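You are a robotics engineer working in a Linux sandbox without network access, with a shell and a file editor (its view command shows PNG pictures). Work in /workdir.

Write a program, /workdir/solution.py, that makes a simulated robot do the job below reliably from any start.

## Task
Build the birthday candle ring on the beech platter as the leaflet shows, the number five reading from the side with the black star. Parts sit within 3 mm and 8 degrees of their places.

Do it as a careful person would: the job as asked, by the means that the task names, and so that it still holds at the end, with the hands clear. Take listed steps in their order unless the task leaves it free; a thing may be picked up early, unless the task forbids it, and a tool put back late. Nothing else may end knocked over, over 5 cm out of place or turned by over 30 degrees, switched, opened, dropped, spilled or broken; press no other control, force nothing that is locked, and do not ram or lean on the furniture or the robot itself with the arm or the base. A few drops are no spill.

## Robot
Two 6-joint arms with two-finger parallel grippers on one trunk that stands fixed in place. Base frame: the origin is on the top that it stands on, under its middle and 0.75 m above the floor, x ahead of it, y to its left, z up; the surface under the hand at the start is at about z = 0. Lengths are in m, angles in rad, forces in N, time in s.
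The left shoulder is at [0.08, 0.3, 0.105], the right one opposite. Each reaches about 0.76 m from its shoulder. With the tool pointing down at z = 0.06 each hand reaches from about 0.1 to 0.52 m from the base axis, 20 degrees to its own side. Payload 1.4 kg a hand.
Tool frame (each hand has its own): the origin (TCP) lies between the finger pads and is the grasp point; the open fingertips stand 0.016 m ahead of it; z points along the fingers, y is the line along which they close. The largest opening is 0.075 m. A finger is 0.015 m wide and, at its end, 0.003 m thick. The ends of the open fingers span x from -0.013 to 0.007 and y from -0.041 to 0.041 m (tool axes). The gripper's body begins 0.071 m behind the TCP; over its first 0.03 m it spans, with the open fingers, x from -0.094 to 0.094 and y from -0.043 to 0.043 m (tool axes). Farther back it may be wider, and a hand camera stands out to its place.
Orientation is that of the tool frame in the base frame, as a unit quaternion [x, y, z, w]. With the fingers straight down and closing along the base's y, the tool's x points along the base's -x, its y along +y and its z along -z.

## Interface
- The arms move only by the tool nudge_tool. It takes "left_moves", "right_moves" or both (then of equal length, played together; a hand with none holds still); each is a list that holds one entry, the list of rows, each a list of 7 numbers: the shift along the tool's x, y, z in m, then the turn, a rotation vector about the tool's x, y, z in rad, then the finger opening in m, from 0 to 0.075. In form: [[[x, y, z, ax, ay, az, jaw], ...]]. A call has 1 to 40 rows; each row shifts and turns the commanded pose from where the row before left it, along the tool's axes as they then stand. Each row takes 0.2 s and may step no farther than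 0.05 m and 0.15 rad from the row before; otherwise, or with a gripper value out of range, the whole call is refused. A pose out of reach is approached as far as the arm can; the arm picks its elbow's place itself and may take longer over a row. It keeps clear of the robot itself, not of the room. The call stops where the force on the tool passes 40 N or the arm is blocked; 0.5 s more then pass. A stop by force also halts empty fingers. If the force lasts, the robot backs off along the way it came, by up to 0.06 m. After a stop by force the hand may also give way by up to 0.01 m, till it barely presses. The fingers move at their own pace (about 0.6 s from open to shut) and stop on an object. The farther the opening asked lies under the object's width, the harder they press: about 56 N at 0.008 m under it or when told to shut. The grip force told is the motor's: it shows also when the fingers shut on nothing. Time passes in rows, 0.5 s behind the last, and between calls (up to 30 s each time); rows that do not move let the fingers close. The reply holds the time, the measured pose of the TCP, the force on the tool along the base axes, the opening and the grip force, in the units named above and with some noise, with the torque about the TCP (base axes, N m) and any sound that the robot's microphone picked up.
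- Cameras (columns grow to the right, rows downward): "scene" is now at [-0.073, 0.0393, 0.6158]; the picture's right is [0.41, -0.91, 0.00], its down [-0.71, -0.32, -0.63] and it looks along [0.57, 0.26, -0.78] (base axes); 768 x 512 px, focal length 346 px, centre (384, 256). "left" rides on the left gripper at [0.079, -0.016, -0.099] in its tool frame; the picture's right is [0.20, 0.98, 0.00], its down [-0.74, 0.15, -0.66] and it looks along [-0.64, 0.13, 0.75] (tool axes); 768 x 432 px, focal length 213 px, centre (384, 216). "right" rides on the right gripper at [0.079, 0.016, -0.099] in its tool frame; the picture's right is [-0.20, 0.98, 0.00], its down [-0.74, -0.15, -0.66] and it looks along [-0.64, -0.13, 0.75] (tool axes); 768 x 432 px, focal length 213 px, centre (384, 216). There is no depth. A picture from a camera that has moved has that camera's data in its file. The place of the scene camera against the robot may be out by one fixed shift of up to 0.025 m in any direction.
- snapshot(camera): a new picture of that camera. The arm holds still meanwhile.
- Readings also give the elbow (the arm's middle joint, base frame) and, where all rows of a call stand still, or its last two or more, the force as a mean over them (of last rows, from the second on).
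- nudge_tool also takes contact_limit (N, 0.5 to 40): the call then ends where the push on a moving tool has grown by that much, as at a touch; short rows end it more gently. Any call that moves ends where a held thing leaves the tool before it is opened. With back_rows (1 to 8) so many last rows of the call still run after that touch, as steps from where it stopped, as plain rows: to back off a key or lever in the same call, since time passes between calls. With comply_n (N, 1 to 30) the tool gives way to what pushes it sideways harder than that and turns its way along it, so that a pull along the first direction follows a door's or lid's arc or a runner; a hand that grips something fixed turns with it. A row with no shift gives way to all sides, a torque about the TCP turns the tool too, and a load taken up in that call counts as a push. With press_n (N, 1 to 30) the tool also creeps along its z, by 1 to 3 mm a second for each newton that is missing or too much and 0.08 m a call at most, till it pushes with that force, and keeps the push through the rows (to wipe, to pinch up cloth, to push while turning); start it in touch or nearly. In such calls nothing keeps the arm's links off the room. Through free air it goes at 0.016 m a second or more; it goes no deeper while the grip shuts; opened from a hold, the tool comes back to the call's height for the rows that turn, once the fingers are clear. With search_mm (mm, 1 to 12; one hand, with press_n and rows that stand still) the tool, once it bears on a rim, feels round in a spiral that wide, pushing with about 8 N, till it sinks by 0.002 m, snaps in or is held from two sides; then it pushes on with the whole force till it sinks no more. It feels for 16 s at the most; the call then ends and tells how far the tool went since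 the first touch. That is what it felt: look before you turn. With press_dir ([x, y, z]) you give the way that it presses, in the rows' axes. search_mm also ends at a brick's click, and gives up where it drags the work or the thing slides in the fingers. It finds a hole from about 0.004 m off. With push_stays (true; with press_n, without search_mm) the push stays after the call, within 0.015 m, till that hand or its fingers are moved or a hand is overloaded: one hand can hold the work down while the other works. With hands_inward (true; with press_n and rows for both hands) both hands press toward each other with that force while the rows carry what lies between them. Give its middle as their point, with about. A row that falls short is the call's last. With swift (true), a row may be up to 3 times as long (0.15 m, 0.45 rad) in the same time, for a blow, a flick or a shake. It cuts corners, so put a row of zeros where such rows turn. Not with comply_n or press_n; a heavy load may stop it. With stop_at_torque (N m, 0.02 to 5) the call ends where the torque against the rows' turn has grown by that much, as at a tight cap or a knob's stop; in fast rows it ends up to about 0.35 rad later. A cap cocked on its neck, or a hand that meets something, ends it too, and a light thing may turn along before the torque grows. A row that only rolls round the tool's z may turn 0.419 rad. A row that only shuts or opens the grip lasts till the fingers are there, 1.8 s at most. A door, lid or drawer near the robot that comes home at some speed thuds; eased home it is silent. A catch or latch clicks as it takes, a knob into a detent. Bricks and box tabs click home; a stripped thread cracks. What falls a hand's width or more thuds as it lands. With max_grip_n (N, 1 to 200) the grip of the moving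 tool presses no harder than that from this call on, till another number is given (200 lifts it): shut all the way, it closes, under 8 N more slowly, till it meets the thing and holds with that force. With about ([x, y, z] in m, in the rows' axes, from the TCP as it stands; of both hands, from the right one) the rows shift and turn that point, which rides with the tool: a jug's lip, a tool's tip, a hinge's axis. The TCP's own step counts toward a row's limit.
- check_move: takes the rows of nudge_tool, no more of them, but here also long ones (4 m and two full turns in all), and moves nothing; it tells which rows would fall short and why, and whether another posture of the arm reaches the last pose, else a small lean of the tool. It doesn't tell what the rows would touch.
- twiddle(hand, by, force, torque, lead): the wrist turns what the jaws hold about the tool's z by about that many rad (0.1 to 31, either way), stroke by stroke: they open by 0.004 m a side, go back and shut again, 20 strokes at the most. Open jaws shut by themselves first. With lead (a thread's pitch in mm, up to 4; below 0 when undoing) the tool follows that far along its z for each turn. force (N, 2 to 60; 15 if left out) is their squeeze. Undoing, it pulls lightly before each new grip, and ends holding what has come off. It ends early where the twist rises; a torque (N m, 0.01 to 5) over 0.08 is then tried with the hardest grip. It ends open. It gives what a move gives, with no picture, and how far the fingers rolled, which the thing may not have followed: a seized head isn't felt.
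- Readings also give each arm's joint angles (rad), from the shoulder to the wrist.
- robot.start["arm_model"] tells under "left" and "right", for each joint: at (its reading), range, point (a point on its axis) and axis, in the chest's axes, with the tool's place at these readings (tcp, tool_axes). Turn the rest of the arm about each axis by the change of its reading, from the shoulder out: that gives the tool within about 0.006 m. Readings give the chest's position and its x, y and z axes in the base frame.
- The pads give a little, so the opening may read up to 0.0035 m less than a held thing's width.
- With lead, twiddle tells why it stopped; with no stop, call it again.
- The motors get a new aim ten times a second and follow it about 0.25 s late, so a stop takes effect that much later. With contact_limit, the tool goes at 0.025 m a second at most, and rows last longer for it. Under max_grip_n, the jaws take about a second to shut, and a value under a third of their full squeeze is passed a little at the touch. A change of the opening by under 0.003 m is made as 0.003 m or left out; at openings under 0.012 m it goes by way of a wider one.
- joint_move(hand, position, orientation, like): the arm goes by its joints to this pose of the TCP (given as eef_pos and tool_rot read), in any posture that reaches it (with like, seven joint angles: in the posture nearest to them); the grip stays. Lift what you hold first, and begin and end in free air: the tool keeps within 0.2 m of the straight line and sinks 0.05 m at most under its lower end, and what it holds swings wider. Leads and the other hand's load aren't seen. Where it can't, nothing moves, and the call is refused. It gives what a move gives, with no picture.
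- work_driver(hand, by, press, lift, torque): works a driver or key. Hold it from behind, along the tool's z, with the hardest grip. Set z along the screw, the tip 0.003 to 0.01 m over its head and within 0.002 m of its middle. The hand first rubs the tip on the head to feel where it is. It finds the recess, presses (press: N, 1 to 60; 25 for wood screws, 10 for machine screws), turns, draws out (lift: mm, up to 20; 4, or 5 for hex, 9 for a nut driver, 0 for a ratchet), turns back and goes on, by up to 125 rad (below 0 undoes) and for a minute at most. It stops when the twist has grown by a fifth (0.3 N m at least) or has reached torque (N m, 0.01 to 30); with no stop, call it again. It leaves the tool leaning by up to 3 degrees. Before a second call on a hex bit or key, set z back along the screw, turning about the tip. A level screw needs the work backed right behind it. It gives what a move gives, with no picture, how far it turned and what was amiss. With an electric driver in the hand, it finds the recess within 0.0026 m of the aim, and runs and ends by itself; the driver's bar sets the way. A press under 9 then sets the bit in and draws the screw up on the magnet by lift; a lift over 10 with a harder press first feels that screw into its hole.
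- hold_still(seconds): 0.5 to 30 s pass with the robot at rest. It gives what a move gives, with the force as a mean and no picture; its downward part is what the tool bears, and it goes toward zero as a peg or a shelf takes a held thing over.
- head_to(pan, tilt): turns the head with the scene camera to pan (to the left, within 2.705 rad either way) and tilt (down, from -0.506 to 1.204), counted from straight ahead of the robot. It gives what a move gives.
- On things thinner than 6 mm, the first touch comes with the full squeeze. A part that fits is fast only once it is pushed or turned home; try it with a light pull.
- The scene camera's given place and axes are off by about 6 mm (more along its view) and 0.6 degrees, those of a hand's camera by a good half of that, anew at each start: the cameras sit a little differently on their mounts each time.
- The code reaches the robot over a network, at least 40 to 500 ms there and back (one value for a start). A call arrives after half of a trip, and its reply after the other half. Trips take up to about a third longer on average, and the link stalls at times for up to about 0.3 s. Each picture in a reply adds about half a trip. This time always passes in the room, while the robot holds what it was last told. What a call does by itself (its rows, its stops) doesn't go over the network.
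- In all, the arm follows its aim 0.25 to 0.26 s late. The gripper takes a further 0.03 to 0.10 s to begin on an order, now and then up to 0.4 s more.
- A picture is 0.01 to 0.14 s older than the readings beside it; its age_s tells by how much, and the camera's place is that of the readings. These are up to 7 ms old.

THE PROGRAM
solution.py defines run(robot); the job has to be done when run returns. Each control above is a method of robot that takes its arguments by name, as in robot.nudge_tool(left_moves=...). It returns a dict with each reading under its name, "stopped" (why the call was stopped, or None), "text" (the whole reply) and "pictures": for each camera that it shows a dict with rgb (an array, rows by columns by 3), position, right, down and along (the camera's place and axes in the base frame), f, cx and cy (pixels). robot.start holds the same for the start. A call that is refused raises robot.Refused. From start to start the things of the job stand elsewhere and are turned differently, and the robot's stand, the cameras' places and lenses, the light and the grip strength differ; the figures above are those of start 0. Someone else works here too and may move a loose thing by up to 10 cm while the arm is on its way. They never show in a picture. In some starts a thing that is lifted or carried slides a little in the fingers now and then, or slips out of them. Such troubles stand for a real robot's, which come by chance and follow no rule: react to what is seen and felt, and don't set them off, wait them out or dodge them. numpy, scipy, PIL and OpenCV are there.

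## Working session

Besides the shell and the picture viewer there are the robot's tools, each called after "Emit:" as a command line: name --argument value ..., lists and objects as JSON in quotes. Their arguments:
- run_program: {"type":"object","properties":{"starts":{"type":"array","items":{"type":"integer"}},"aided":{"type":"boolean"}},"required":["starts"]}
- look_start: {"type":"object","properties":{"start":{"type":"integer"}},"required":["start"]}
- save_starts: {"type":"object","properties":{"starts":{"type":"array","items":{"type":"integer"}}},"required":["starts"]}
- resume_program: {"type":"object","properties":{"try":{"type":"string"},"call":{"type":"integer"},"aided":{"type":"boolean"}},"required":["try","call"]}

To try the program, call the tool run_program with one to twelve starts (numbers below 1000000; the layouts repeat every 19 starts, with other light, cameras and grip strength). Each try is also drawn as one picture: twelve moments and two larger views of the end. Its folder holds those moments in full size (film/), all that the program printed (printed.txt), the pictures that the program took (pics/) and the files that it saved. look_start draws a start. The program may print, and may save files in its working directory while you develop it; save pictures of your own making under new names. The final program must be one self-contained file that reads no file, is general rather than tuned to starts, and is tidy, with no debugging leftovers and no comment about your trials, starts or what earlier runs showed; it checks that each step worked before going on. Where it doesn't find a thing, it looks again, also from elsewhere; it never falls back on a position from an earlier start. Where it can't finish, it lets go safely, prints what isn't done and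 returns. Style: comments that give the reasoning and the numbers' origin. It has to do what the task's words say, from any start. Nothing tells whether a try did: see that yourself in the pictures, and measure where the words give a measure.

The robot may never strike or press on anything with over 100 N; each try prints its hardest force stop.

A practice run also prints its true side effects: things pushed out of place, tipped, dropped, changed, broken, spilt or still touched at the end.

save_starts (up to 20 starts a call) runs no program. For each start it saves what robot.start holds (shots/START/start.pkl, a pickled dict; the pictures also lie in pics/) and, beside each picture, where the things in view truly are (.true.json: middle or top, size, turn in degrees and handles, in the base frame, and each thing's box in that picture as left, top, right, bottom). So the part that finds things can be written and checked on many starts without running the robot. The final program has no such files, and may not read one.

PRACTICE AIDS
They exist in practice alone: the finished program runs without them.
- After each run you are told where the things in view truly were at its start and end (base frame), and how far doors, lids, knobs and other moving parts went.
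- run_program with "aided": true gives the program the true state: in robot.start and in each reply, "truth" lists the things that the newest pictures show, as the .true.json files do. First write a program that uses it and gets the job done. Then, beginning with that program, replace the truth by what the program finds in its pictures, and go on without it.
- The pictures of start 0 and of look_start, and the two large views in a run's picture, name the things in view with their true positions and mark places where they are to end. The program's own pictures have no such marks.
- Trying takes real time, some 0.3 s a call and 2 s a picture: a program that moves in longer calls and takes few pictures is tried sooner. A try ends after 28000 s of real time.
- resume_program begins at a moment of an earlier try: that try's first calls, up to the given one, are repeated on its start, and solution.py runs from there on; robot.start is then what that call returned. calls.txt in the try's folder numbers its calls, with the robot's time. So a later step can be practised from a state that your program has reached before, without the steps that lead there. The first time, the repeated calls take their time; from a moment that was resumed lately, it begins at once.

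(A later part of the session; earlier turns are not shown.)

```bash
cd /workdir; cat src/60_arm.py src/65_cell.py
```

```text
# ======================================================================================
# Moving an arm
# ======================================================================================

class Trouble(Exception):
    """A step didn't go as planned; the part is looked for and tried again."""


class Contact(Trouble):
    def __init__(self):
        super().__init__("the hand met something")


FAR = 0.02              # more room than this is as good as any
TALLEST = 0.095         # a candle in its rack, with the wick
ROOM_ON_THE_WAY = 0.012  # the tool trails its command, which cuts corners by about this much
JOINT_SPARE = 0.05      # rad that plans keep from the limits, for corrections
STIFFNESS = 3 / MM       # newtons for each metre that the command lies below what the tool touches
TOUCH = 10              # N; lower contact limits are set off by the joints' friction
PARKED = {"left": np.array([1.6, -0.25, 1.5, 1.48, 0, 0]), "right": np.array([-1.6, -0.25, 1.5, 1.48, 0, 0])}


class Arm:
    """Every move is reckoned from the pose that was last read. The command differs from that by no more
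    than friction holds back (1 to 2 mm), so errors don't add up, whatever a stop has done to the command."""

    def __init__(self, cell, hand):
        self.cell, self.hand, self.calibration = cell, hand, Calibration(hand, np.eye(4))
        self.jaw, self.held, self.plan, self.grip = OPEN, None, None, None   # grip: the held part's pose in the tool's frame
        self.trim = np.zeros(6)   # what the last picture showed beyond the calibration; holds nearby only
        self.q, self.pictures, self.cast, self.squeezing = np.zeros(6), 0, np.zeros(2), False

    def read_joints(self, q):
        """The arm stays behind while the swing motor crosses its backlash."""
        self.calibration.slack = np.clip(self.calibration.slack - (q[0] - self.q[0]), -BACKLASH, BACKLASH)
        self.q = q

    def read(self, reply):
        self.read_joints(joints_for(self.hand, read_pose(reply, self.hand)))
        self.gap, self.force = reply[self.hand + "_finger_gap"], np.array(reply[self.hand + "_contact_force"])

    @property
    def other(self):
        return self.cell.arms[self is self.cell.arms[0]]

    @property
    def tool(self):
        return nudged(self.calibration.frames(self.q)[-1], self.trim)

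    def joints(self, T):
        return self.calibration.joints(T)

    def balls(self, q, jaw, load=None):
        """The links' balls and the hand's, with those of a load (given in the tool's frame), at joint angles q."""
        frames, hand = self.calibration.frames(q), hand_balls(self.hand, jaw)
        links = [moved_balls(frame, balls) for frame, balls in zip(frames, LINK_BALLS)]
        return links, moved_balls(frames[-1], hand if load is None else np.r_[load, hand])

    def load(self):
        if self.held:
            points = apply(self.grip, self.held.kind.skin[::12])
            return np.c_[points, np.full(len(points), 1 * MM)]

    def clearance(self, q, jaw, bodies, load=None, other=None):
        """The room that is left at each row of joint angles; other: the other arm's joint angles."""
        links, hand = self.balls(q, jaw, load)
        moving = np.concatenate([links[2], links[3], hand], 1)
        coarse = np.concatenate([hand[:, :-len(PALM_BALLS) - 1:10], hand[:, -len(PALM_BALLS) - 1:]], 1)
        others, other_hand = self.other.balls(self.other.q if other is None else other, self.other.jaw)
        others = np.vstack([*others, other_hand[::10], other_hand[-len(PALM_BALLS) - 1:]])
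        return np.min([self.cell.clearance(moving, bodies),
                       pair_clearance(coarse, np.concatenate(links[:2], 1)) + 0.005,
                       pair_clearance(np.concatenate([*links[1:], coarse], 1), others) - 0.01], axis=0)

    def send(self, poses, **options):
        """Runs through poses as the robot reads them, from where the tool is. Returns why it stopped, if it did."""
        rows = rows_along([tool_pose(self.hand, self.q), *poses], 0 if self.squeezing else self.jaw)
        for k in range(0, len(rows), 40):
            reply = self.cell.call("nudge_tool", **{self.hand + "_moves": [rows[k:k + 40]]}, **options)
            if self.held and self.gap < self.jaw - 5 * MM:   # the pads give by up to 3.5 mm
                part, self.held = self.held, None
                self.cell.lose(part)
                raise Trouble(f"the {part.kind.name} has slipped out")
            if reply["stopped"]:
                return reply["stopped"]

    def stay(self, rows, **options):
        return self.send([tool_pose(self.hand, self.q)] * rows, **options)

    def shut(self, force):
        self.squeezing = True
        self.stay(3, max_grip_n=force)

    def open(self, opening):
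        self.held, self.squeezing, self.jaw = None, False, min(opening, OPEN)
        self.stay(2)

    def press(self, force, rows, **options):
        """Goes straight down, by 3 mm a row or more, until the tool bears on something with this force."""
        below = tool_pose(self.hand, self.joints(nudged(shifted(self.tool, -0.01 * UP), -self.trim)))
        way = unit((inv(tool_pose(self.hand, self.q)) @ below)[:3, 3])
        self.stay(rows, press_n=force, press_dir=[float(v) for v in way], **options)

    def ease(self, force):
        """Takes back a push of this force."""
        self.slide(shifted(self.tool, force / STIFFNESS * UP))

    def slide(self, T, pace=0.012, **options):
        """Straight to the true pose T, at `pace` metres a row."""
        goal = self.joints(nudged(T, -self.trim))
        if joint_room(goal) < 0.005:
            raise Trouble("out of reach")
        swing = goal[0] - self.q[0]
        if abs(swing) > 0.0005:   # less is 0.2 mm at the tool, and not worth crossing the backlash for
            goal[0] += self.calibration.slack + BACKLASH * np.sign(swing)
        return self.send(straight(tool_pose(self.hand, self.q), tool_pose(self.hand, goal), pace, 0.08)[1:], **options)

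    def feel(self, T):
        """Straight to T, but no farther than a touch. A stop that friction caused lets the next call go on."""
        for _ in range(4):
            before = self.tool
            if not self.slide(T, 0.005, contact_limit=TOUCH):
                return
            if size(step_to(before, self.tool)[:3]) < 1.5 * MM:
                break
        if size(step_to(self.tool, T)[:3]) > 2 * MM:
            raise Contact()

    def miss(self, T, points):
        """How far the points (in the tool's frame) are from where they would be with the tool at T; height counts less."""
        return size((apply(T, points) - apply(self.tool, points)) * (1, 1, 0.3)).max()

    def settle(self, T, within, points=np.zeros((1, 3))):
        """Brings the tool to T. The joints stick and slip, so full corrections of under 1.5 mm would hunt about the goal."""
        for _ in range(6):
            miss, step = self.miss(T, points), step_to(self.tool, T)
            if miss < within and size(step[3:]) < 0.8 * DEG:
                return
            if self.slide(nudged(self.tool, step * (1 if miss > 1.5 * MM else 0.7))) or self.force[2] > 1.5 * TOUCH:
                raise Contact()

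    def raised(self, q, lift):
        """Joint angles with the TCP higher up. Where the joints need it, the hand tips about the TCP, in the
        arm's plane, and comes in toward the shoulder."""
        if not lift:
            return q
        tips, inward = np.mgrid[-20 * DEG:70 * DEG:2.5 * DEG, 0:0.09:0.004].reshape(2, -1)
        tool, plane = tool_pose(self.hand, q), turn(2, q[0])
        up = joints_for(self.hand, pose(tool[:3, 3] + lift * UP - inward[:, None] * plane[:, 0],
                                        plane @ turn(1, -tips) @ plane.T @ tool[:3, :3]))
        lack = np.maximum(JOINT_SPARE - joint_room(up), 0)
        return up[np.argmin(lack / 0.001 + np.abs(tips) / (30 * DEG) + inward / 0.01)]

    def path(self, stops, pace):
        """Joint angles on straight lines between the stops, close enough for rows of nudge_tool."""
        legs = []
        for a, b in zip(stops, stops[1:]):
            poses = tool_pose(self.hand, np.linspace(a, b, 9))
            steps = np.array([step_to(A, B) for A, B in zip(poses, poses[1:])])
            count = 8 * max(size(steps[:, :3]).max() / pace, size(steps[:, 3:]).max() / (4 * pace))
            legs.append(np.linspace(a, b, int(count) + 2)[1:])
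        return np.vstack(legs)

    def route(self, goal):
        """Stops on a free way to the goal: the lowest arc that is clear, else a detour by a random posture."""
        bodies, load, rng = self.cell.obstacles(), self.load(), np.random.default_rng(0)
        ends = self.clearance(np.array([self.q, goal]), self.jaw, bodies, load) - 1 * MM
        heights = (0, 0.025, 0.05, 0.08, 0.12)
        lifts = sorted(((a, b) for a in heights for b in heights),   # tight ends are best left and reached steeply
                       key=lambda pair: sum(pair) + 0.06 * np.sum((ends < ROOM_ON_THE_WAY) & (np.array(pair) == 0)))
        tips = self.calibration.frames(np.array([self.q, goal]))[-1][:, :3, 3]
        if not self.held and size((tips[0] - tips[1])[:2]) > 0.04:   # things may have been moved: over them all is safest
            lifts.insert(0, np.maximum(TALLEST + 0.03 - tips[:, 2], 0))
        for k in range(len(lifts) + 120):
            a, b = lifts[k] if k < len(lifts) else rng.uniform(0, 0.1, 2)
            vias = [self.raised(self.q, a), self.raised(goal, b)]
            if k >= len(lifts):
                middle = (self.q + goal + PARKED[self.hand] * (0, 2, 2, 2, 0, 0)) / (2, 4, 4, 4, 4, 2)
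                vias.insert(1, self.raised(np.clip(middle + rng.normal(0, 0.3, 6), JOINT_MIN, JOINT_MAX), 0.01))
            stops = [self.q, *vias, goal]
            path = self.path(stops, 0.012)
            tips = tool_pose(self.hand, path)[:, :3, 3]
            # Next to the ends there may be little room, but it has to grow on the way.
            needed = np.minimum(ends[0] + 0.12 * size(tips - tips[0]), ends[1] + 0.12 * size(tips - tips[-1]))
            if (self.clearance(path, self.jaw, bodies, load) >= np.minimum(needed, ROOM_ON_THE_WAY)).all():
                return stops
        raise Trouble("no free way")

    def travel(self, goal):
        if np.abs(goal - self.q).max() < 0.02:
            return
        stops = self.route(goal)
        self.trim = np.zeros(6)
        stopped = self.send(tool_pose(self.hand, self.path(stops, 0.024)))
        miss = step_to(tool_pose(self.hand, self.q), tool_pose(self.hand, goal))
        if stopped or size(miss[:3]) > 0.015 or size(miss[3:]) > 5 * DEG:
            raise Trouble(f"the {self.hand} arm didn't get there ({stopped})")

    def rise(self):
        """Takes the fingertips, or what they hold, straight up to above all loose parts."""
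        lift = min(TALLEST + 0.012 - self.balls(self.q, self.jaw, self.load())[1][:, 2].min(), 0.1)
        if lift > 0.005:
            self.send(tool_pose(self.hand, self.path([self.raised(self.q, h) for h in np.linspace(0, lift, 5)], 0.01)))


# ======================================================================================
# The workplace: what is known of it, and looking at it
# ======================================================================================

# Beside the board stand a chair (left) and a bowl (right); the hand stays above both.
SURROUNDINGS = Body(Shape([Prism(box(-330, 500, 425, 800), 0, 140), Prism(box(-150, 400, -800, -385), 0, 70)],
                          spacing=0.05), np.eye(4))
UNSEEN_LEAFLET = Body(LEAFLET, level(0.17, -0.05))   # until it is found, it counts as a wall behind the board
ARM_NOISE = np.linalg.inv(trust_of(0.8, 0.3))   # what the calibration leaves unexplained from pose to pose
# Where parts may lie: on and around the board.
GROUND = np.mgrid[-0.28:0.2:0.04, -0.38:0.4:0.04, 0.02:0.03].reshape(3, -1).T


def board_in(view):
    """The board's pose, but for a half turn: the wood-coloured rectangle in a top view made from the picture."""
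    cell, corner = 0.005, np.array([-0.2, -0.8])
    ground = np.concatenate([np.stack(np.mgrid[:200, :380], -1) * cell + corner, np.full((200, 380, 1), BOARD_TOP * MM)], -1)
    red, green, blue = np.moveaxis(np.log(view.sample(view.rgb, view.project(ground)) + 4.0), -1, 0)
    seen = view.shows(ground.reshape(-1, 3)).reshape(red.shape)
    warm, yellow = (c - np.median(c[seen]) for c in (red - green, green - blue))   # most of the room is grey
    wood = (warm > 0.05) & (warm < 0.4) & (yellow > 0.2) & (yellow < 0.9)
    votes, best = (np.where(wood, 1.0, -0.5) * seen).astype(np.float32), None
    offsets = np.stack(np.mgrid[-80:81, -80:81], -1) * cell
    half, middle = (BOARD.shape.high - BOARD.shape.low)[:2] / 2, BOARD.shape.middle * (1, 1, 0)
    for yaw in np.arange(-90, 90, 2) * DEG:
        outside = (np.abs(offsets @ turn(2, yaw)[:2, :2]) - half).max(-1)
        scores = cv2.filter2D(votes, -1, np.where(outside < 0, 1.0, -1.0 * (outside < 0.03)), borderType=cv2.BORDER_CONSTANT)
        if best is None or scores.max() > best[0]:
            best = scores.max(), corner + cell * np.array(np.unravel_index(scores.argmax(), scores.shape)), yaw
    return [level(*best[1], 0, best[2] + half_turn) @ pose(-middle) for half_turn in (0, np.pi)]


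class Cell:
    def __init__(self, robot):
        self.robot, self.base = robot, np.eye(4)   # base: the robot's place as the head's camera tells it
        self.arms = [Arm(self, hand) for hand in HANDS]
        self.platter = Body(PLATTER, np.eye(4))
        self.places, self.parts, self.lost = leaflet_steps(self.platter), [], []
        self.floor = TALLEST   # while parts are being looked for, the hands stay above them all
        self.leaflet, self.working = UNSEEN_LEAFLET, None
        self.mishaps = []      # poses of the tool at which something went wrong
        self.rng = np.random.default_rng(0)
        for arm in self.arms:
            arm.read(robot.start)

    def handicap(self, arm):
        """Changing arms takes time, and more so the first time."""
        return 0 if arm is self.working else 0.5 if arm.pictures else 1.5

    def call(self, control, **arguments):
        reply = getattr(self.robot, control)(**arguments)
        for arm in self.arms:
            arm.read(reply)
            if arm.held:
                arm.held.pose = arm.tool @ arm.grip
        return reply

    def bodies(self):
        return [BOARD, self.platter, *self.parts]

    def obstacles(self, *without):
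        held = [arm.held for arm in self.arms]
        fixed = [BOARD, self.platter, SURROUNDINGS, self.leaflet, Body(POLE, self.base)]
        return [body for body in fixed + self.parts if body not in without and body not in held]

    def clearance(self, balls, bodies):
        """The room left by each of a stack of sets of balls."""
        centres, radii = balls[..., :3].reshape(-1, 3), balls[..., 3].ravel()
        room = np.minimum(centres[:, 2] - radii - self.floor, FAR)
        for body in bodies:
            corners = apply(body.pose, np.array(np.meshgrid(*zip(body.shape.low, body.shape.high))).reshape(3, -1).T)
            near = np.flatnonzero(centres[:, 2] - radii < corners[:, 2].max() + FAR)
            for axis in (1, 0):
                beyond = np.abs(centres[near, axis] - corners[:, axis].mean()) - np.ptp(corners[:, axis]) / 2
                near = near[beyond < radii[near] + FAR]
            if len(near):
                room[near] = np.minimum(room[near], body.distance(centres[near], radii[near].max() + FAR) - radii[near])
        return room.reshape(balls.shape[:-1]).min(-1)

    def robot_balls(self, looking=None):
        """What hides things from the head's camera, or from that of the arm `looking`."""
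        balls = []
        for arm in self.arms:
            links, hand = arm.balls(arm.q, arm.gap)
            balls += links[:3] if arm is looking else [*links, hand[::6] + (0, 0, 0, 0.004), hand[-len(PALM_BALLS) - 1:]]
        return np.vstack(balls)

    def find_kit(self):
        """Folds both arms away from the table, then finds the board with the head's camera, turning the head if need be."""
        for arm in self.arms:
            folded = PARKED[arm.hand] * (0, 1, 1, 1, 1, 1)
            arm.send(tool_pose(arm.hand, arm.path([arm.q, folded, PARKED[arm.hand]], 0.024)))
        for pan in (None, 0.0, 0.8, -0.8):
            if pan is not None:
                self.call("head_to", pan=pan, tilt=1.0)
            picture = self.robot.snapshot(camera="scene")["pictures"]["scene"]
            camera, balls, found = camera_of(picture), self.robot_balls(), []
            for board in board_in(View(picture, camera, balls)):
                view = View(picture, inv(board) @ camera, moved_balls(inv(board), balls))
                found.append((locate_camera(view, [BOARD, self.platter], np.linalg.inv(trust_of(12, 1)), 0.6), view))
            fit, view = max(found, key=lambda pair: pair[0].support)
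            if fit.support > 0.53 and fit.count > 300:
                self.base = view.camera @ inv(camera)
                for arm in self.arms:
                    arm.calibration = Calibration(arm.hand, self.base)
                self.working = min(self.arms, key=lambda arm: size(apply(self.base, ARM_BASE[arm.hand])))
                return
        raise Trouble("the board with the platter isn't to be seen")

    def look_from_head(self):
        picture = self.robot.snapshot(camera="scene")["pictures"]["scene"]
        view = View(picture, self.base @ camera_of(picture), self.robot_balls())
        view.located = locate_camera(view, self.bodies(), np.linalg.inv(trust_of(12, 0.8)), 0.6).support > 0.45
        view.colours = Colours(view, self.bodies(), np.zeros(2))
        return view

    def look(self, arm):
        """A picture from the arm's camera, with that camera located. It trims the arm's pose and calibration,
        and parts that it shows to be gone are struck off."""
        picture = self.robot.snapshot(camera=arm.hand)["pictures"][arm.hand]
        calibration = arm.calibration
        arm.read_joints(joints_for(arm.hand, camera_of(picture) @ inv(MOUNT[arm.hand])))
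        expected, rates = calibration.expect(lambda: calibration.camera(arm.q))
        view = View(picture, expected, self.robot_balls(arm), calibration.mount(), arm.gap)
        known, covariance = arm.pictures > 2, rates @ calibration.covariance @ rates.T + 4 * ARM_NOISE
        fit = locate_camera(view, self.bodies(), covariance, 0.45 if known else 0.65, arm.held)
        view.located = fit.support > 0.4 and fit.count > 300
        if view.located:
            calibration.learn(expected, rates, fit.pose, ARM_NOISE + 9 * np.linalg.inv(fit.information + np.eye(6)))
            arm.pictures += 1
            if known:
                arm.trim = step_to(calibration.frames(arm.q)[-1], view.camera @ inv(calibration.mount()))
        else:
            view.camera = arm.tool @ calibration.mount()
        if arm.held:
            arm.held.pose = arm.tool @ arm.grip
        view.mount, view.colours = calibration.mount(), Colours(view, self.bodies(), arm.cast)
        arm.cast = view.colours.cast
        for part in [part for part in self.parts if view.located and part is not arm.held]:
            sight, paint = presence(part, view, self.bodies())
            if sight > 0.5 and paint < 0.15 and fit_part(part, [view], self.bodies(), SEATED, FINE).support < 0.25:
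                self.lose(part)
        return view

    def riders(self, body):
        """The body and all that has been put on it."""
        above = [place.part for place in self.places if place.part and place.on.part is body]
        return [body] + [rider for part in above for rider in self.riders(part)]

    def track(self, body, views, trust, reaches):
        """Fits the platter, a quarter or a cup, with what stands on it; if the fit is good, moves them all and returns True."""
        group = self.riders(body)
        sights = [(view, *view.edges_of(member, self.bodies())) for view in views for member in group]
        fit = Fit(sights, body.pose, body.pose, trust, reaches)
        if fit.support > 0.35:
            move = level(*fit.pose[:2, 3], body.pose[2, 3], yaw_of(fit.pose)) @ np.linalg.inv(body.pose)
            for member in group:
                member.pose = move @ member.pose
        return fit.support > 0.35

    def track_platter(self, views):
        return any(self.track(self.platter, views, trust_of((shift, shift, 0.02), (0.02, 0.02, shift / 2)), reaches)
                   for shift, reaches in ((1, (3,) + FINE), (10, COARSE + FINE)))

    def lose(self, part):
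        """Strikes off a part whose pose is no longer known, and what stood on it."""
        if part in self.parts:
            self.parts.remove(part)
            self.lost.append(part)
        for rider in self.riders(part)[1:]:
            self.lose(rider)
        if part.place:
            part.place.part = part.place = None

    def learn_mount(self, arm, views):
        """The fingers' outlines show how the camera sits on the hand."""
        nominal, calibration = MOUNT[arm.hand], arm.calibration
        sights = [(View({"rgb": v.rgb, "f": v.f, "cx": v.centre[0] + 0.5, "cy": v.centre[1] + 0.5}, nominal),
                   *finger_edges(nominal, v.gap)) for v in views]
        fit = Fit(sights, nominal, nominal, trust_of(3, 0.3) * len(views), (6, 5, 4, 3) + FINE)
        if fit.support > 0.4:
            expected, rates = calibration.expect(calibration.mount)
            noise = np.linalg.inv(fit.information / len(views) + np.eye(6)) + np.linalg.inv(trust_of(0.2, 0.03))
            calibration.learn(expected, rates, nominal @ inv(fit.pose) @ nominal, noise)

    def look_at(self, arm, points, weights, earlier):
        """Takes the arm to where its camera sees the most of the weighted points, from near by, from another
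        side than the earlier views and with enough of the kit in the picture to locate it, and looks."""
        q = self.rng.uniform((-2, -0.9, 0.9, 0.5, -0.7, -1.9), (2, 1.0, 2.6, 1.48, 0.7, 1.9), (6000, 6))
        tools = arm.calibration.frames(q)[-1]
        lowest = 0.11 if arm.pictures > 2 else 0.14   # uncalibrated, the tool may be 25 mm off
        usable = (tools[:, 2, 3] > lowest) & (tools[:, 2, 3] < 0.22) & (tilt_of(tools) > 130 * DEG)
        q, cameras = q[usable], tools[usable] @ MOUNT[arm.hand]

        def worth(points):
            """1 for a point seen steeply from 0.25 m or less, falling off beyond; 0 behind the hand or outside."""
            x, y, z = np.moveaxis(apply(inv(cameras), points), -1, 0)
            seen = (np.abs(x) < 1.5 * z) & (np.abs(y) < 0.9 * z) & ((y < -0.25 * z) | (np.abs(x) > 0.85 * z))
            distance = size(np.stack([x, y, z], -1))
            return seen * np.minimum(0.25 / distance, 1) ** 2 * np.minimum(1.25 * cameras[:, 2, 3:] / distance, 1)

        kit = worth(np.r_[BOARD.shape.points, PLATTER.points][::60]).mean(1)
        merit = worth(points) @ weights * np.minimum(kit / 0.3, 1) ** 2 * (1 - 0.05 * np.abs(q - arm.q).max(1))
        for view in earlier:
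            merit *= 1 - 0.6 * np.exp(-(size(cameras[:, :3, 3] - view.eye) / 0.1) ** 2)
        q = q[np.argsort(-merit)[:150]]
        for goal in q[arm.clearance(q, arm.jaw, self.obstacles(), arm.load()) > 0.015][:3]:
            try:
                arm.travel(goal)
                return self.look(arm)
            except Trouble:
                continue
        raise Trouble("no place to look from")

    def look_round(self, arm, weights, count):
        """Located views of the ground; its weights fall where it has been seen well."""
        views = []
        while sum(view.located for view in views) < count and len(views) < count + 3:
            views.append(self.look_at(arm, GROUND, weights, views))
            weights *= 1 - 0.8 * views[-1].shows(GROUND) * sharpness(views[-1], GROUND)
        return [view for view in views if view.located]

    def turn_to(self, arm, weights=None):
        """Parks the other arm. If this one hasn't worked yet, it is calibrated by looking round; returns those views."""
        if arm is not self.working:
            self.working.travel(PARKED[self.working.hand])
            self.working = arm
        if arm.pictures > 3:
            return []
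        arm.jaw = OPEN
        views = self.look_round(arm, np.ones(len(GROUND)) if weights is None else weights, 5)
        if len(views) < 4:
            raise Trouble(f"the {arm.hand} camera can't make out the board")
        self.learn_mount(arm, views)
        return views

    def missing(self):
        kinds = [place.kind for place in self.places]
        for part in self.parts:
            kinds.remove(part.kind)
        return kinds

    def search(self):
        """Looks round, first where parts were last seen and then wherever little has been seen, until all are found."""
        self.working.rise()
        self.floor, votes = TALLEST, Votes({kind.paint for kind in self.missing()})
        weights = 0.1 + np.max([size(GROUND - part.middle) < 0.13 for part in self.lost] + [0 * GROUND[:, 0]], 0)
        try:
            for attempt in range(5):
                arm = self.working
                if attempt:
                    arm = max(self.arms, key=lambda arm: weights @ np.exp(-size(GROUND - apply(self.base, ARM_BASE[arm.hand])) / 0.2))
                views = self.turn_to(arm, weights) + self.look_round(arm, weights, 3) + [self.look_from_head()]
                for view in views:
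                    if view.located:
                        votes.add(view)
                self.track_platter(votes.views)
                if self.leaflet is UNSEEN_LEAFLET:
                    self.leaflet = find_leaflet(votes.views) or UNSEEN_LEAFLET
                for kind in dict.fromkeys(self.missing()):
                    if kind.paint in votes.sums:
                        self.find(kind, votes)
                if not any(kind.paint in votes.sums for kind in self.missing()):
                    break
        finally:
            self.floor, self.lost = 0, []

    def find(self, kind, votes):
        places = [place for place in self.places if place.kind is kind and place.is_open]
        seats = [place.pose for place in places if self.lost] + kind.seats * (kind.turns > 2)
        for part in votes.find(kind, self.missing().count(kind), self.bodies(), seats):
            self.parts.append(part)
            for place in places:
                if place.takes(part.pose):
                    place.part, part.place = part, place
```

```bash
cd /workdir; cat src/70_planning.py src/80_handling.py src/90_run.py
```

```text
# ======================================================================================
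# Choosing a grasp: one hold on the part has to suit both where it lies and where it goes.
# Costs are in rough units of risk; 1 is about that of working with the hand tipped by 45 degrees.
# ======================================================================================

# Where on the pads the part is taken (tool x and z, mm) and what that costs: deeper holds better.
PAD_SPOTS = ((-3, 3, 0), (-2, 8.5, 0.15), (0, 11.5, 0.4), (1, 13.5, 1.0))
PLAY = 11 * MM        # the fingers open this much wider than the part, some five times the aim's error
REGRASP_COST = 3.0


class Holds:
    """All holds on a kind of part, as poses of the tool in the part's frame."""

    def __init__(self, kind):
        rows = [(pose(np.array(point) * MM, frame @ turn(2, side) @ turn(1, angle) @ FINGERS_DOWN) @ pose((-x * MM, 0, -z * MM)),
                 (x * MM, 0, z * MM), width * MM, cost + spot_cost)
                for point, frame, width, cost in kind.grips for side in ((0, np.pi) if kind.turns == 1 else (0,))
                for angle in np.arange(-180, 180, 7.5) * DEG for x, z, spot_cost in PAD_SPOTS]
        self.kind = kind
        self.tools, self.spots, self.widths, self.costs = (np.array(column) for column in zip(*rows))


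def way_out(tools, kind, T):
    """The shift that takes the open fingers off a part at T: up, but in the plane of the pads."""
    across = tools[..., :3, 1]
    way = unit(UP - across * across[..., 2:])
    tips = apply(tools, np.array([(FINGER_FRONT, 0, 15.9), (-4.7, 0, 15.9)]) * MM)[..., 2].min(-1)
    return way * np.maximum(apply(T, kind.skin)[:, 2].max() + 8 * MM - tips, 25 * MM)[..., None]


def tool_costs(arm, tools, jaw, kind, T, bodies, slack=0.0):
    """The cost of working on the part at T with the tool at each of the poses; inf where it can't be done.
    slack: the share of the safety margins that may be used up."""
    tilts = np.pi - tilt_of(tools)
    costs = np.where(tilts < (70 + 10 * slack) * DEG, (tilts / (45 * DEG)) ** 2, np.inf)
    k = np.flatnonzero(costs < np.inf)
    out = way_out(tools[k], kind, T)
    q = np.array([arm.joints(shifted(tools[k], share * out)) for share in (0, 0.5, 1)])
    room = arm.calibration.room(q).min(0)
    # Joints that are nearly in line or near a limit follow small corrections badly.
    costs[k] += np.where(room > JOINT_SPARE * (1 - slack), np.maximum(1 - room / 0.25, 0) ** 2 + 0.3 * q[0, :, 4] ** 2, np.inf)
    for mishap in arm.cell.mishaps:   # another try had better be made another way
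        alike = np.einsum("nij,ij->n", tools[k, :3, :3], mishap[:3, :3]) > 1 + 2 * np.cos(20 * DEG)
        costs[k] += alike & (size(tools[k, :3, 3] - mishap[:3, 3]) < 0.04)
    q, k = q[:, costs[k] < np.inf], k[costs[k] < np.inf]
    for stage in range(3):
        if len(k):
            gap = arm.clearance(q[stage], jaw, bodies + [Body(kind.shape, T)] * (stage == 0), other=PARKED[arm.other.hand])
            free = gap > -2 * MM * slack
            costs[k] += np.where(free, np.maximum(1 - gap / (4 * MM), 0) ** 2 * (1.5 if stage == 0 else 0.5), np.inf)
            q, k = q[:, free], k[free]
    return costs


def hold_costs(arm, holds, T, bodies, wanted):
    """For each wanted hold, the least cost over the part's symmetries, and the part's pose that has it."""
    poses = T @ holds.kind.spins
    costs = np.full((len(holds.tools), len(poses)), np.inf)
    for width in np.unique(holds.widths[wanted]):
        k = wanted & (holds.widths == width)
        tools = (poses @ holds.tools[k, None]).reshape(-1, 4, 4)
        costs[k] = tool_costs(arm, tools, width + PLAY, holds.kind, T, bodies).reshape(-1, len(poses))
    return costs.min(1), poses[costs.argmin(1)]


class Plan:
    """With this arm and hold, the part is taken at the pose `start` and put down in the place."""

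    def __init__(self, cost, part, arm, holds, k, start, place):
        self.cost, self.part, self.arm, self.start, self.place = cost, part, arm, start, place
        self.hold, self.spot, self.width = holds.tools[k], holds.spots[k], holds.widths[k]


def resting_place(kind, T):
    """The pose T as a place; it is as deep as the rack's hole, if it lies in one."""
    racked = any(size((T - seat)[:3, 3]) < 3 * MM for seat in kind.seats)
    depth = height_map(T[None, :3, 3] + (0.009, 0, 0), [BOARD], 0)[0] / MM - BOARD_TOP if racked else 0
    return Place("rack" if racked else "top", kind, T, depth)


def resting_places(cell, part, bodies):
    """Where a part may be put down to be taken anew, with what that costs: its rack, or free stretches of the top."""
    kind, places = part.kind, []
    yaws = np.arange(0, 360 / kind.turns, 45) * DEG
    for seat in kind.seats:
        if is_free(kind, seat[None], bodies)[0] and len(places) < 4:
            places += [(0.5, resting_place(kind, seat @ level(yaw=yaw))) for yaw in ((0, np.pi) if kind is FIVE else yaws)]
    spots = np.mgrid[-0.24:0.12:0.01, -0.32:0.33:0.01, 0:1].reshape(3, -1).T
    ring = np.insert(circle(1)[::3], 2, 0, axis=1) * (size((kind.shape.high - kind.shape.low)[:2]) / 2 + 0.008)
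    heights = height_map((spots[:, None] + np.r_[ring, ring / 2]).reshape(-1, 3), [BOARD], 0).reshape(len(spots), -1)
    spots[:, 2] = heights[:, 0]
    spots = spots[(np.ptp(heights, axis=1) == 0) & (heights[:, 0] <= BOARD_TOP * MM)]
    room = np.min([body.distance(spots + 0.012 * UP, 0.15) for body in bodies if body is not BOARD], 0) - size(ring[0])
    for arm in cell.arms * 2 * (kind is not CANDLE):   # a candle would topple or roll
        reach = size((spots - apply(cell.base, ARM_BASE[arm.hand]))[:, :2])
        merit = np.where(room > 0.005, np.minimum(room, 0.04) - 0.25 * np.abs(reach - 0.33), -np.inf)
        if len(spots) and merit.max() > -0.05:
            spot = spots[merit.argmax()]
            room = np.minimum(room, size(spots - spot) - 0.08)
            for k, rest in enumerate(kind.rests[:2] if kind is CUP else kind.rests):
                places += [(0 if kind in QUARTERS else 1 + (k > 0), resting_place(kind, level(*spot, yaw) @ rest))
                           for yaw in (np.arange(0, 360, 45) * DEG if k else yaws)]
    return places


def plan_move(cell, part, place, bodies, detours=True):
    """The first move of the cheapest way that brings the part to the place (None: to any resting
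    place), if need be by way of one or two resting places. None if there is no way."""
    holds, arms = Holds(part.kind), cell.arms
    base = np.array([holds.costs + cell.handicap(arm) for arm in arms])

    def costs_at(T, wanted):
        return [np.array(column) for column in zip(*(hold_costs(arm, holds, T, bodies, k) for arm, k in zip(arms, wanted)))]

    def plan(costs, target):
        a, k = np.unravel_index(costs.argmin(), costs.shape)
        return Plan(costs[a, k], part, arms[a], holds, k, starts[a, k], target)

    taking, starts = costs_at(part.pose, base < np.inf)
    if taking.min() == np.inf:
        return None
    plans = [plan(base + taking + costs_at(place.pose, taking < np.inf)[0], place)] if place else []
    if not place or detours and plans[0].cost > base.min() + 2 * REGRASP_COST:
        everywhere = base < np.inf
        ending = costs_at(place.pose, everywhere)[0] if place else None
        rests = [(cost + REGRASP_COST, rest) for cost, rest in resting_places(cell, part, bodies)
                 if size(step_to(rest.pose, part.pose) * (1, 1, 1, 0.05, 0.05, 0.05)) > 0.02]
        for wanted in ((taking < np.inf) | (ending < np.inf), everywhere) if place else (taking < np.inf,):
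            there = [costs_at(rest.pose, wanted)[0] for _, rest in rests]
            onward = [cost + ((base + costs + ending).min() if place else 0) for (cost, _), costs in zip(rests, there)]
            if wanted is everywhere:
                onward = [cost + min((base + costs + other).min() + more for other, more in zip(there, onward))
                          for (cost, _), costs in zip(rests, there)]
            plans += [plan(base + taking + costs + more, rest) for costs, more, (_, rest) in zip(there, onward, rests)]
            if any(plan.cost < np.inf for plan in plans):
                break
    return min((plan for plan in plans if plan.cost < np.inf), key=lambda plan: plan.cost, default=None)


# ======================================================================================
# Taking a part and putting it in. Part, hole and fingers are measured in one picture from
# close by, so that the errors of the camera's own pose drop out.
# ======================================================================================

GRIP_FORCE, WAX_GRIP_FORCE = 60, 35   # N: a hard grip keeps a tall part from pivoting; wax gets less
SEEK_FORCE, SEAT_FORCE, FIRM_FORCE = 6, 14, 27   # N: to find the hole, to seat a part, for a tight fit (up to 25 N)
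HOVER = 1.5 * MM      # over the rim: so low that the way down adds little error
CARRY_HEIGHT = 0.025  # over a part's seat: clear of the deepest hole (16 mm) and of a neighbouring quarter (18 mm)


def measure(cell, part, view):
    """Fits a loose part anew. If it isn't where it was, it is struck off."""
    if part in cell.parts:
        others = [body for body in cell.bodies() if body is not part]
        trials = [Part(part.kind, part.pose) for _ in range(2)]
        fits = [refit(trial, [view], others, reaches) for trial, reaches in zip(trials, ((3, 2.5), (8, 6, 4, 3)))]
        k = int(fits[1].support > fits[0].support + 0.1)
        if fits[k].support > 0.45 or fits[k].support > 0.25 and presence(trials[k], view, others)[1] > 0.4:
            part.pose = trials[k].pose
            return
        cell.lose(part)
    raise Trouble(f"the {part.kind.name} isn't where it was")


def in_axes(R, shift, turning):
    """trust_of for standard deviations that are given in the axes R."""
    both = np.kron(np.eye(2), R)
    return both @ trust_of(shift, turning) @ both.T


def set_grip(arm, T):
    arm.held.pose, arm.grip = T, inv(arm.tool) @ T


def fit_held(cell, arm, view, shift, pivot, reaches, standing=False):
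    """Fits the held part. The flat pads centre it and square it; it can only shift between them
    (by about `shift` mm) and pivot about their closing line (by about `pivot` degrees)."""
    spot, hold = pose(arm.plan.spot), arm.plan.hold
    free = step_to(spot, arm.grip @ hold @ spot) * (1, 0, 1, 0, 1, 0)
    centre = arm.tool @ nudged(spot, free)
    pinched = Part(arm.held.kind, centre @ inv(hold @ spot))
    points, directions = view.edges_of(pinched, [body for body in cell.bodies() if body is not arm.held], 1.5)
    trust = in_axes(arm.tool[:3, :3], (shift, 0.3, shift), (0.4, pivot, 0.4))
    trust[2, 2] += standing / (0.2 * MM) ** 2
    # Neighbouring edge points err alike, so a picture is worth about 25 of them.
    fit = Fit([(view, points, directions)], centre, centre, trust * max(len(points) / 25, 1), reaches)
    fit.pose = fit.pose @ inv(hold @ spot)
    return fit


def measure_held(cell, arm, view, standing=False):
    """One camera tells distance badly. So the grip is measured well only while the part stands at a known
    height; in the air it is merely trimmed, unless the part has clearly slid between the pads."""
    fit = fit_held(cell, arm, view, *((1, 1, (3,) + FINE) if standing else (0.2, 0.3, FINE[1:])), standing)
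    slid = fit_held(cell, arm, view, 8, 20, COARSE + FINE, standing)
    if slid.support > fit.support + 0.12:
        fit = slid
    if fit.support > 0.25:
        set_grip(arm, fit.pose)


def measure_carrier(cell, place, view):
    """Fits the platter, and then the quarter or cup that the part goes into."""
    if place.on is None:
        return
    if not cell.track_platter([view]):
        raise Trouble("the platter isn't where it was")
    if place.on.part is None:
        raise Trouble(f"the {place.on.name} isn't in its place")
    if place.on.part is not cell.platter:
        cell.track(place.on.part, [view], trust_of((0.5, 0.5, 0.02), (0.02, 0.02, 0.3)), FINE[1:])


def take(cell, plan):
    arm, part, kind = plan.arm, plan.part, plan.part.kind
    cell.turn_to(arm)
    part.pose, arm.jaw = plan.start, plan.width + PLAY
    out = way_out(part.pose @ plan.hold, kind, part.pose)
    arm.travel(arm.joints(shifted(part.pose @ plan.hold, out)))
    measure(cell, part, cell.look(arm))
    moved, tool = step_to(plan.start, part.pose), part.pose @ plan.hold
    if cell.lost or size(moved[:3]) > 6 * MM or size(moved[3:]) > 10 * DEG or \
            tool_costs(arm, tool[None], arm.jaw, kind, part.pose, cell.obstacles(part), 0.7)[0] == np.inf:
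        raise Trouble("things lie otherwise than they seemed")
    arm.settle(shifted(tool, out), 1.5 * MM)
    arm.feel(tool)
    arm.settle(tool, 0.8 * MM)
    arm.shut(WAX_GRIP_FORCE if kind is CANDLE else GRIP_FORCE)
    if not -4.5 * MM < arm.gap - plan.width < 2.5 * MM:
        arm.open(plan.width + PLAY)
        arm.slide(shifted(tool, out))
        raise Trouble(f"the fingers didn't close on the {kind.name} as they should")
    arm.held, arm.plan, arm.jaw, plan.start = part, plan, plan.width, part.pose
    set_grip(arm, plan.start)
    view = cell.look(arm)
    set_grip(arm, plan.start)   # anew, as the picture has told better where the tool is
    measure_held(cell, arm, view, standing=True)
    if arm.slide(shifted(arm.tool, CARRY_HEIGHT * UP), 0.006):
        raise Trouble(f"the {kind.name} doesn't come up")


def best_spin(cell, arm, place):
    """The cost and pose of the held part's best way to stand in the place, with the grip as it truly is."""
    poses = place.pose @ place.kind.spins
    costs = tool_costs(arm, poses @ inv(arm.grip), arm.jaw + PLAY, place.kind, poses[0], cell.obstacles(), 0.7)
    return costs.min(), poses[costs.argmin()]


class Insertion:
    """Puts the held part in a place."""

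    def __init__(self, cell, arm, place):
        self.cell, self.arm, self.place, self.part, self.spin = cell, arm, place, arm.held, None

    @property
    def home(self):
        return self.place.kind.alike(self.place.pose, self.spin)

    @property
    def height(self):
        return self.part.pose[2, 3] - self.home[2, 3]

    def tool_at(self, height, aside=np.zeros(3)):
        return shifted(self.home, height * UP + aside) @ inv(self.arm.grip)

    def feet(self):
        """The two ends of what has to go in, in the tool's frame."""
        half = self.part.shape.high[1] / 2 * (self.part.kind.turns == 1)
        return apply(self.arm.grip, np.array([(0, half, 0), (0, -half, 0)]))

    def look(self):
        view = self.cell.look(self.arm)
        measure_held(self.cell, self.arm, view)
        measure_carrier(self.cell, self.place, view)

    def approach(self):
        """To just over the rim, by way of a stop higher up that shows whether the part has slid on the way.
        A quarter comes down 4 mm outside its place, as there are only 2 mm between it and its neighbours."""
        arm = self.arm
        aside = self.place.pose[:3, 0] * 4 * MM * (self.place.kind in QUARTERS and self.place.depth > 0)
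        for _ in range(3):
            cost, self.spin = best_spin(self.cell, arm, self.place)
            if cost == np.inf:
                raise Trouble(f"the {self.part.kind.name} can't be put down as it is held")
            arm.travel(arm.joints(self.tool_at(CARRY_HEIGHT, aside)))
            grip = arm.grip
            self.look()
            slid = step_to(grip, arm.grip)
            if size(slid[:3]) < 2 * MM and size(slid[3:]) < 3 * DEG:
                break
        arm.settle(self.tool_at(CARRY_HEIGHT, aside), 1 * MM, self.feet())
        arm.feel(self.tool_at(self.place.depth + 2 * HOVER, aside))

    def aim(self, aside):
        """Moves and looks in turn until the picture shows the foot over the hole, which has about 0.4 mm of
        play. A small move is good to about as much."""
        for _ in range(3):
            self.arm.settle(self.tool_at(self.place.depth + HOVER, aside), 0.35 * MM, self.feet())
            self.look()
            if self.arm.miss(self.tool_at(self.height, aside), self.feet()) < (0.55 if self.place.depth else 2) * MM:
                return

    def push(self):
        """Presses down, gently until the part has entered; returns whether it has gone home."""
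        arm, depth, force = self.arm, self.place.depth, SEEK_FORCE
        arm.press(force, 4 + int(depth / (3 * MM)))
        if self.height > max(depth - 2.5 * MM, 2.5 * MM):   # on the rim
            view = self.cell.look(arm)
            measure_carrier(self.cell, self.place, view)
            set_grip(arm, shifted(self.part.pose, min(depth - self.height, 0) * UP))
            measure_held(self.cell, arm, view, standing=True)
            if arm.miss(self.tool_at(self.height), self.feet()) < 0.7 * MM:   # its rounded end may yet slide in
                force = SEAT_FORCE
                arm.press(force, 5)
        if self.height < max(depth - 2.5 * MM, 2.5 * MM) and depth:
            for force in (SEAT_FORCE, FIRM_FORCE):
                arm.press(force, 6)
                if self.height < 0.7 * MM:
                    break
        arm.ease(force)
        return self.height < 2 * MM

    def lift_to(self, height):
        self.arm.slide(shifted(self.arm.tool, (height - self.height) * UP), 0.004)

    def run(self):
        over_hole = False
        for attempt in range(10):
            try:
                if not over_hole:
                    self.approach()
                # If true aim doesn't do it, the aim goes round the hole in a widening spiral.
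                self.aim(0.4 * MM * np.sqrt(max(attempt - 1, 0)) * turn(2, 2.4 * attempt)[:, 0])
            except Contact:
                if attempt > 2:
                    raise
                over_hole = False
                self.lift_to(CARRY_HEIGHT + 5 * MM)
                continue
            if self.push() or not self.place.depth:
                return release(self.cell, self.arm, self.place, self.home)
            over_hole = True
            self.lift_to(self.place.depth + HOVER)
        raise Trouble(f"the {self.part.kind.name} doesn't go in")


def is_seated(cell, part, place, views):
    """Whether the pictures show the part home in the place."""
    fit = fit_part(part, views, cell.bodies(), trust_of((0.3, 0.3, 3), (1, 1, 4)), (4, 3) + FINE)
    return fit.support > 0.35 and place.takes(fit.pose)


def release(cell, arm, place, home):
    """Lets go, draws back and sees whether the part stands in the place; if that isn't sure, it is struck off."""
    part = arm.held
    arm.open(arm.jaw + PLAY)
    part.pose = home
    try:
        arm.slide(shifted(arm.tool, way_out(arm.tool, part.kind, home)), 0.008)
        view = cell.look(arm)
        if place not in cell.places:
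            return measure(cell, part, view)
        measure_carrier(cell, place, view)
        if part not in cell.parts or not is_seated(cell, part, place, [view]):
            raise Trouble("it isn't seen to stand as it should")
    except Trouble:
        cell.lose(part)
        raise
    part.pose = fit_part(part, [view], cell.bodies(), trust_of((0.7, 0.7, 0.1), (0.2, 0.2, 3)), FINE).pose
    place.part, part.place = part, place


def let_go(cell, arm):
    """Frees a hand after trouble: a held part goes back to where it was or to another resting place,
    and failing that is set down just where it is."""
    part = arm.held
    if part:
        places = [(0, resting_place(part.kind, arm.plan.start))] + resting_places(cell, part, cell.obstacles())
        for _, place in sorted(((cost + best_spin(cell, arm, place)[0], place) for cost, place in places), key=lambda p: p[0])[:3]:
            try:
                if arm.held:
                    arm.rise()
                    Insertion(cell, arm, place).run()
            except Trouble:
                continue
    if arm.held:
        arm.press(SEEK_FORCE, 30)
        arm.ease(SEEK_FORCE)
        cell.lose(part)
    if arm.squeezing:
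        arm.open(arm.jaw + PLAY)
    arm.rise()


# ======================================================================================
# The job
# ======================================================================================

def choose(cell, place):
    """The next move toward filling the place: of the handiest part of its kind, or of a part that is in the way."""
    loose = [part for part in cell.parts if not part.place]
    fitting = [part for part in loose if part.kind is place.kind]
    if not fitting:
        raise Trouble(f"no {place.kind.name} is to be seen")
    skin = apply(place.pose, place.kind.skin)
    blocking = [part for part in loose if part.distance(skin, 0.01).min() < 2 * MM]
    fitting = [part for part in fitting if all(other is part for other in blocking)]
    for detours in (False, True):
        plans = [plan_move(cell, part, place, cell.obstacles(part), detours) for part in fitting]
        plans = [plan for plan in plans if plan and (detours or plan.cost < 2 * REGRASP_COST + 1)]
        if plans:
            return min(plans, key=lambda plan: plan.cost)
    ends = [place.pose[:3, 3]] + [part.middle for part in fitting]
    for part in blocking or sorted((part for part in loose if part not in fitting),
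                                   key=lambda part: size(ends - part.middle).min())[:3]:
        plan = plan_move(cell, part, None, cell.obstacles(part))
        if plan:
            return plan
    raise Trouble(f"the hands can't get at the {place.kind.name}")


def fill(cell, place):
    """One attempt at one move toward filling the place."""
    try:
        if cell.lost or not any(part.kind is place.kind and not part.place for part in cell.parts):
            return cell.search()
        plan = choose(cell, place)
        take(cell, plan)
        Insertion(cell, plan.arm, plan.place).run()
    except Trouble as trouble:
        print(f"{place.name}: {trouble}")
        cell.mishaps.append(cell.working.tool)
        let_go(cell, cell.working)


def inspect(cell):
    """Looks at the finished ring from three sides and strikes off what isn't seen in its place."""
    cell.working.rise()
    views = cell.look_round(cell.working, 1.0 * (size((GROUND - cell.platter.middle)[:, :2]) < 0.12), 3)
    if not cell.track_platter(views):
        raise Trouble("the ring can't be checked")
    for place in cell.places:
        if place.part and not is_seated(cell, place.part, place, views):
            cell.lose(place.part)


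def build(cell):
    """Fills the places in their order, going back to any whose part has come out again."""
    attempts = {place: 0 for place in cell.places}
    cell.find_kit()
    while True:
        if all(place.part for place in cell.places):
            inspect(cell)
        place = next((place for place in cell.places if not place.part), None)
        if place is None or attempts[place] == 12:
            return
        attempts[place] += 1
        fill(cell, place)


def run(robot):
    cell = Cell(robot)
    try:
        build(cell)
        cell.working.travel(PARKED[cell.working.hand])
    except (Trouble, robot.Refused) as trouble:
        print("stopped:", trouble)
    undone = [place.name for place in cell.places if not place.part]
    print("not done: " + ", ".join(undone) if undone else "the ring is built")
```

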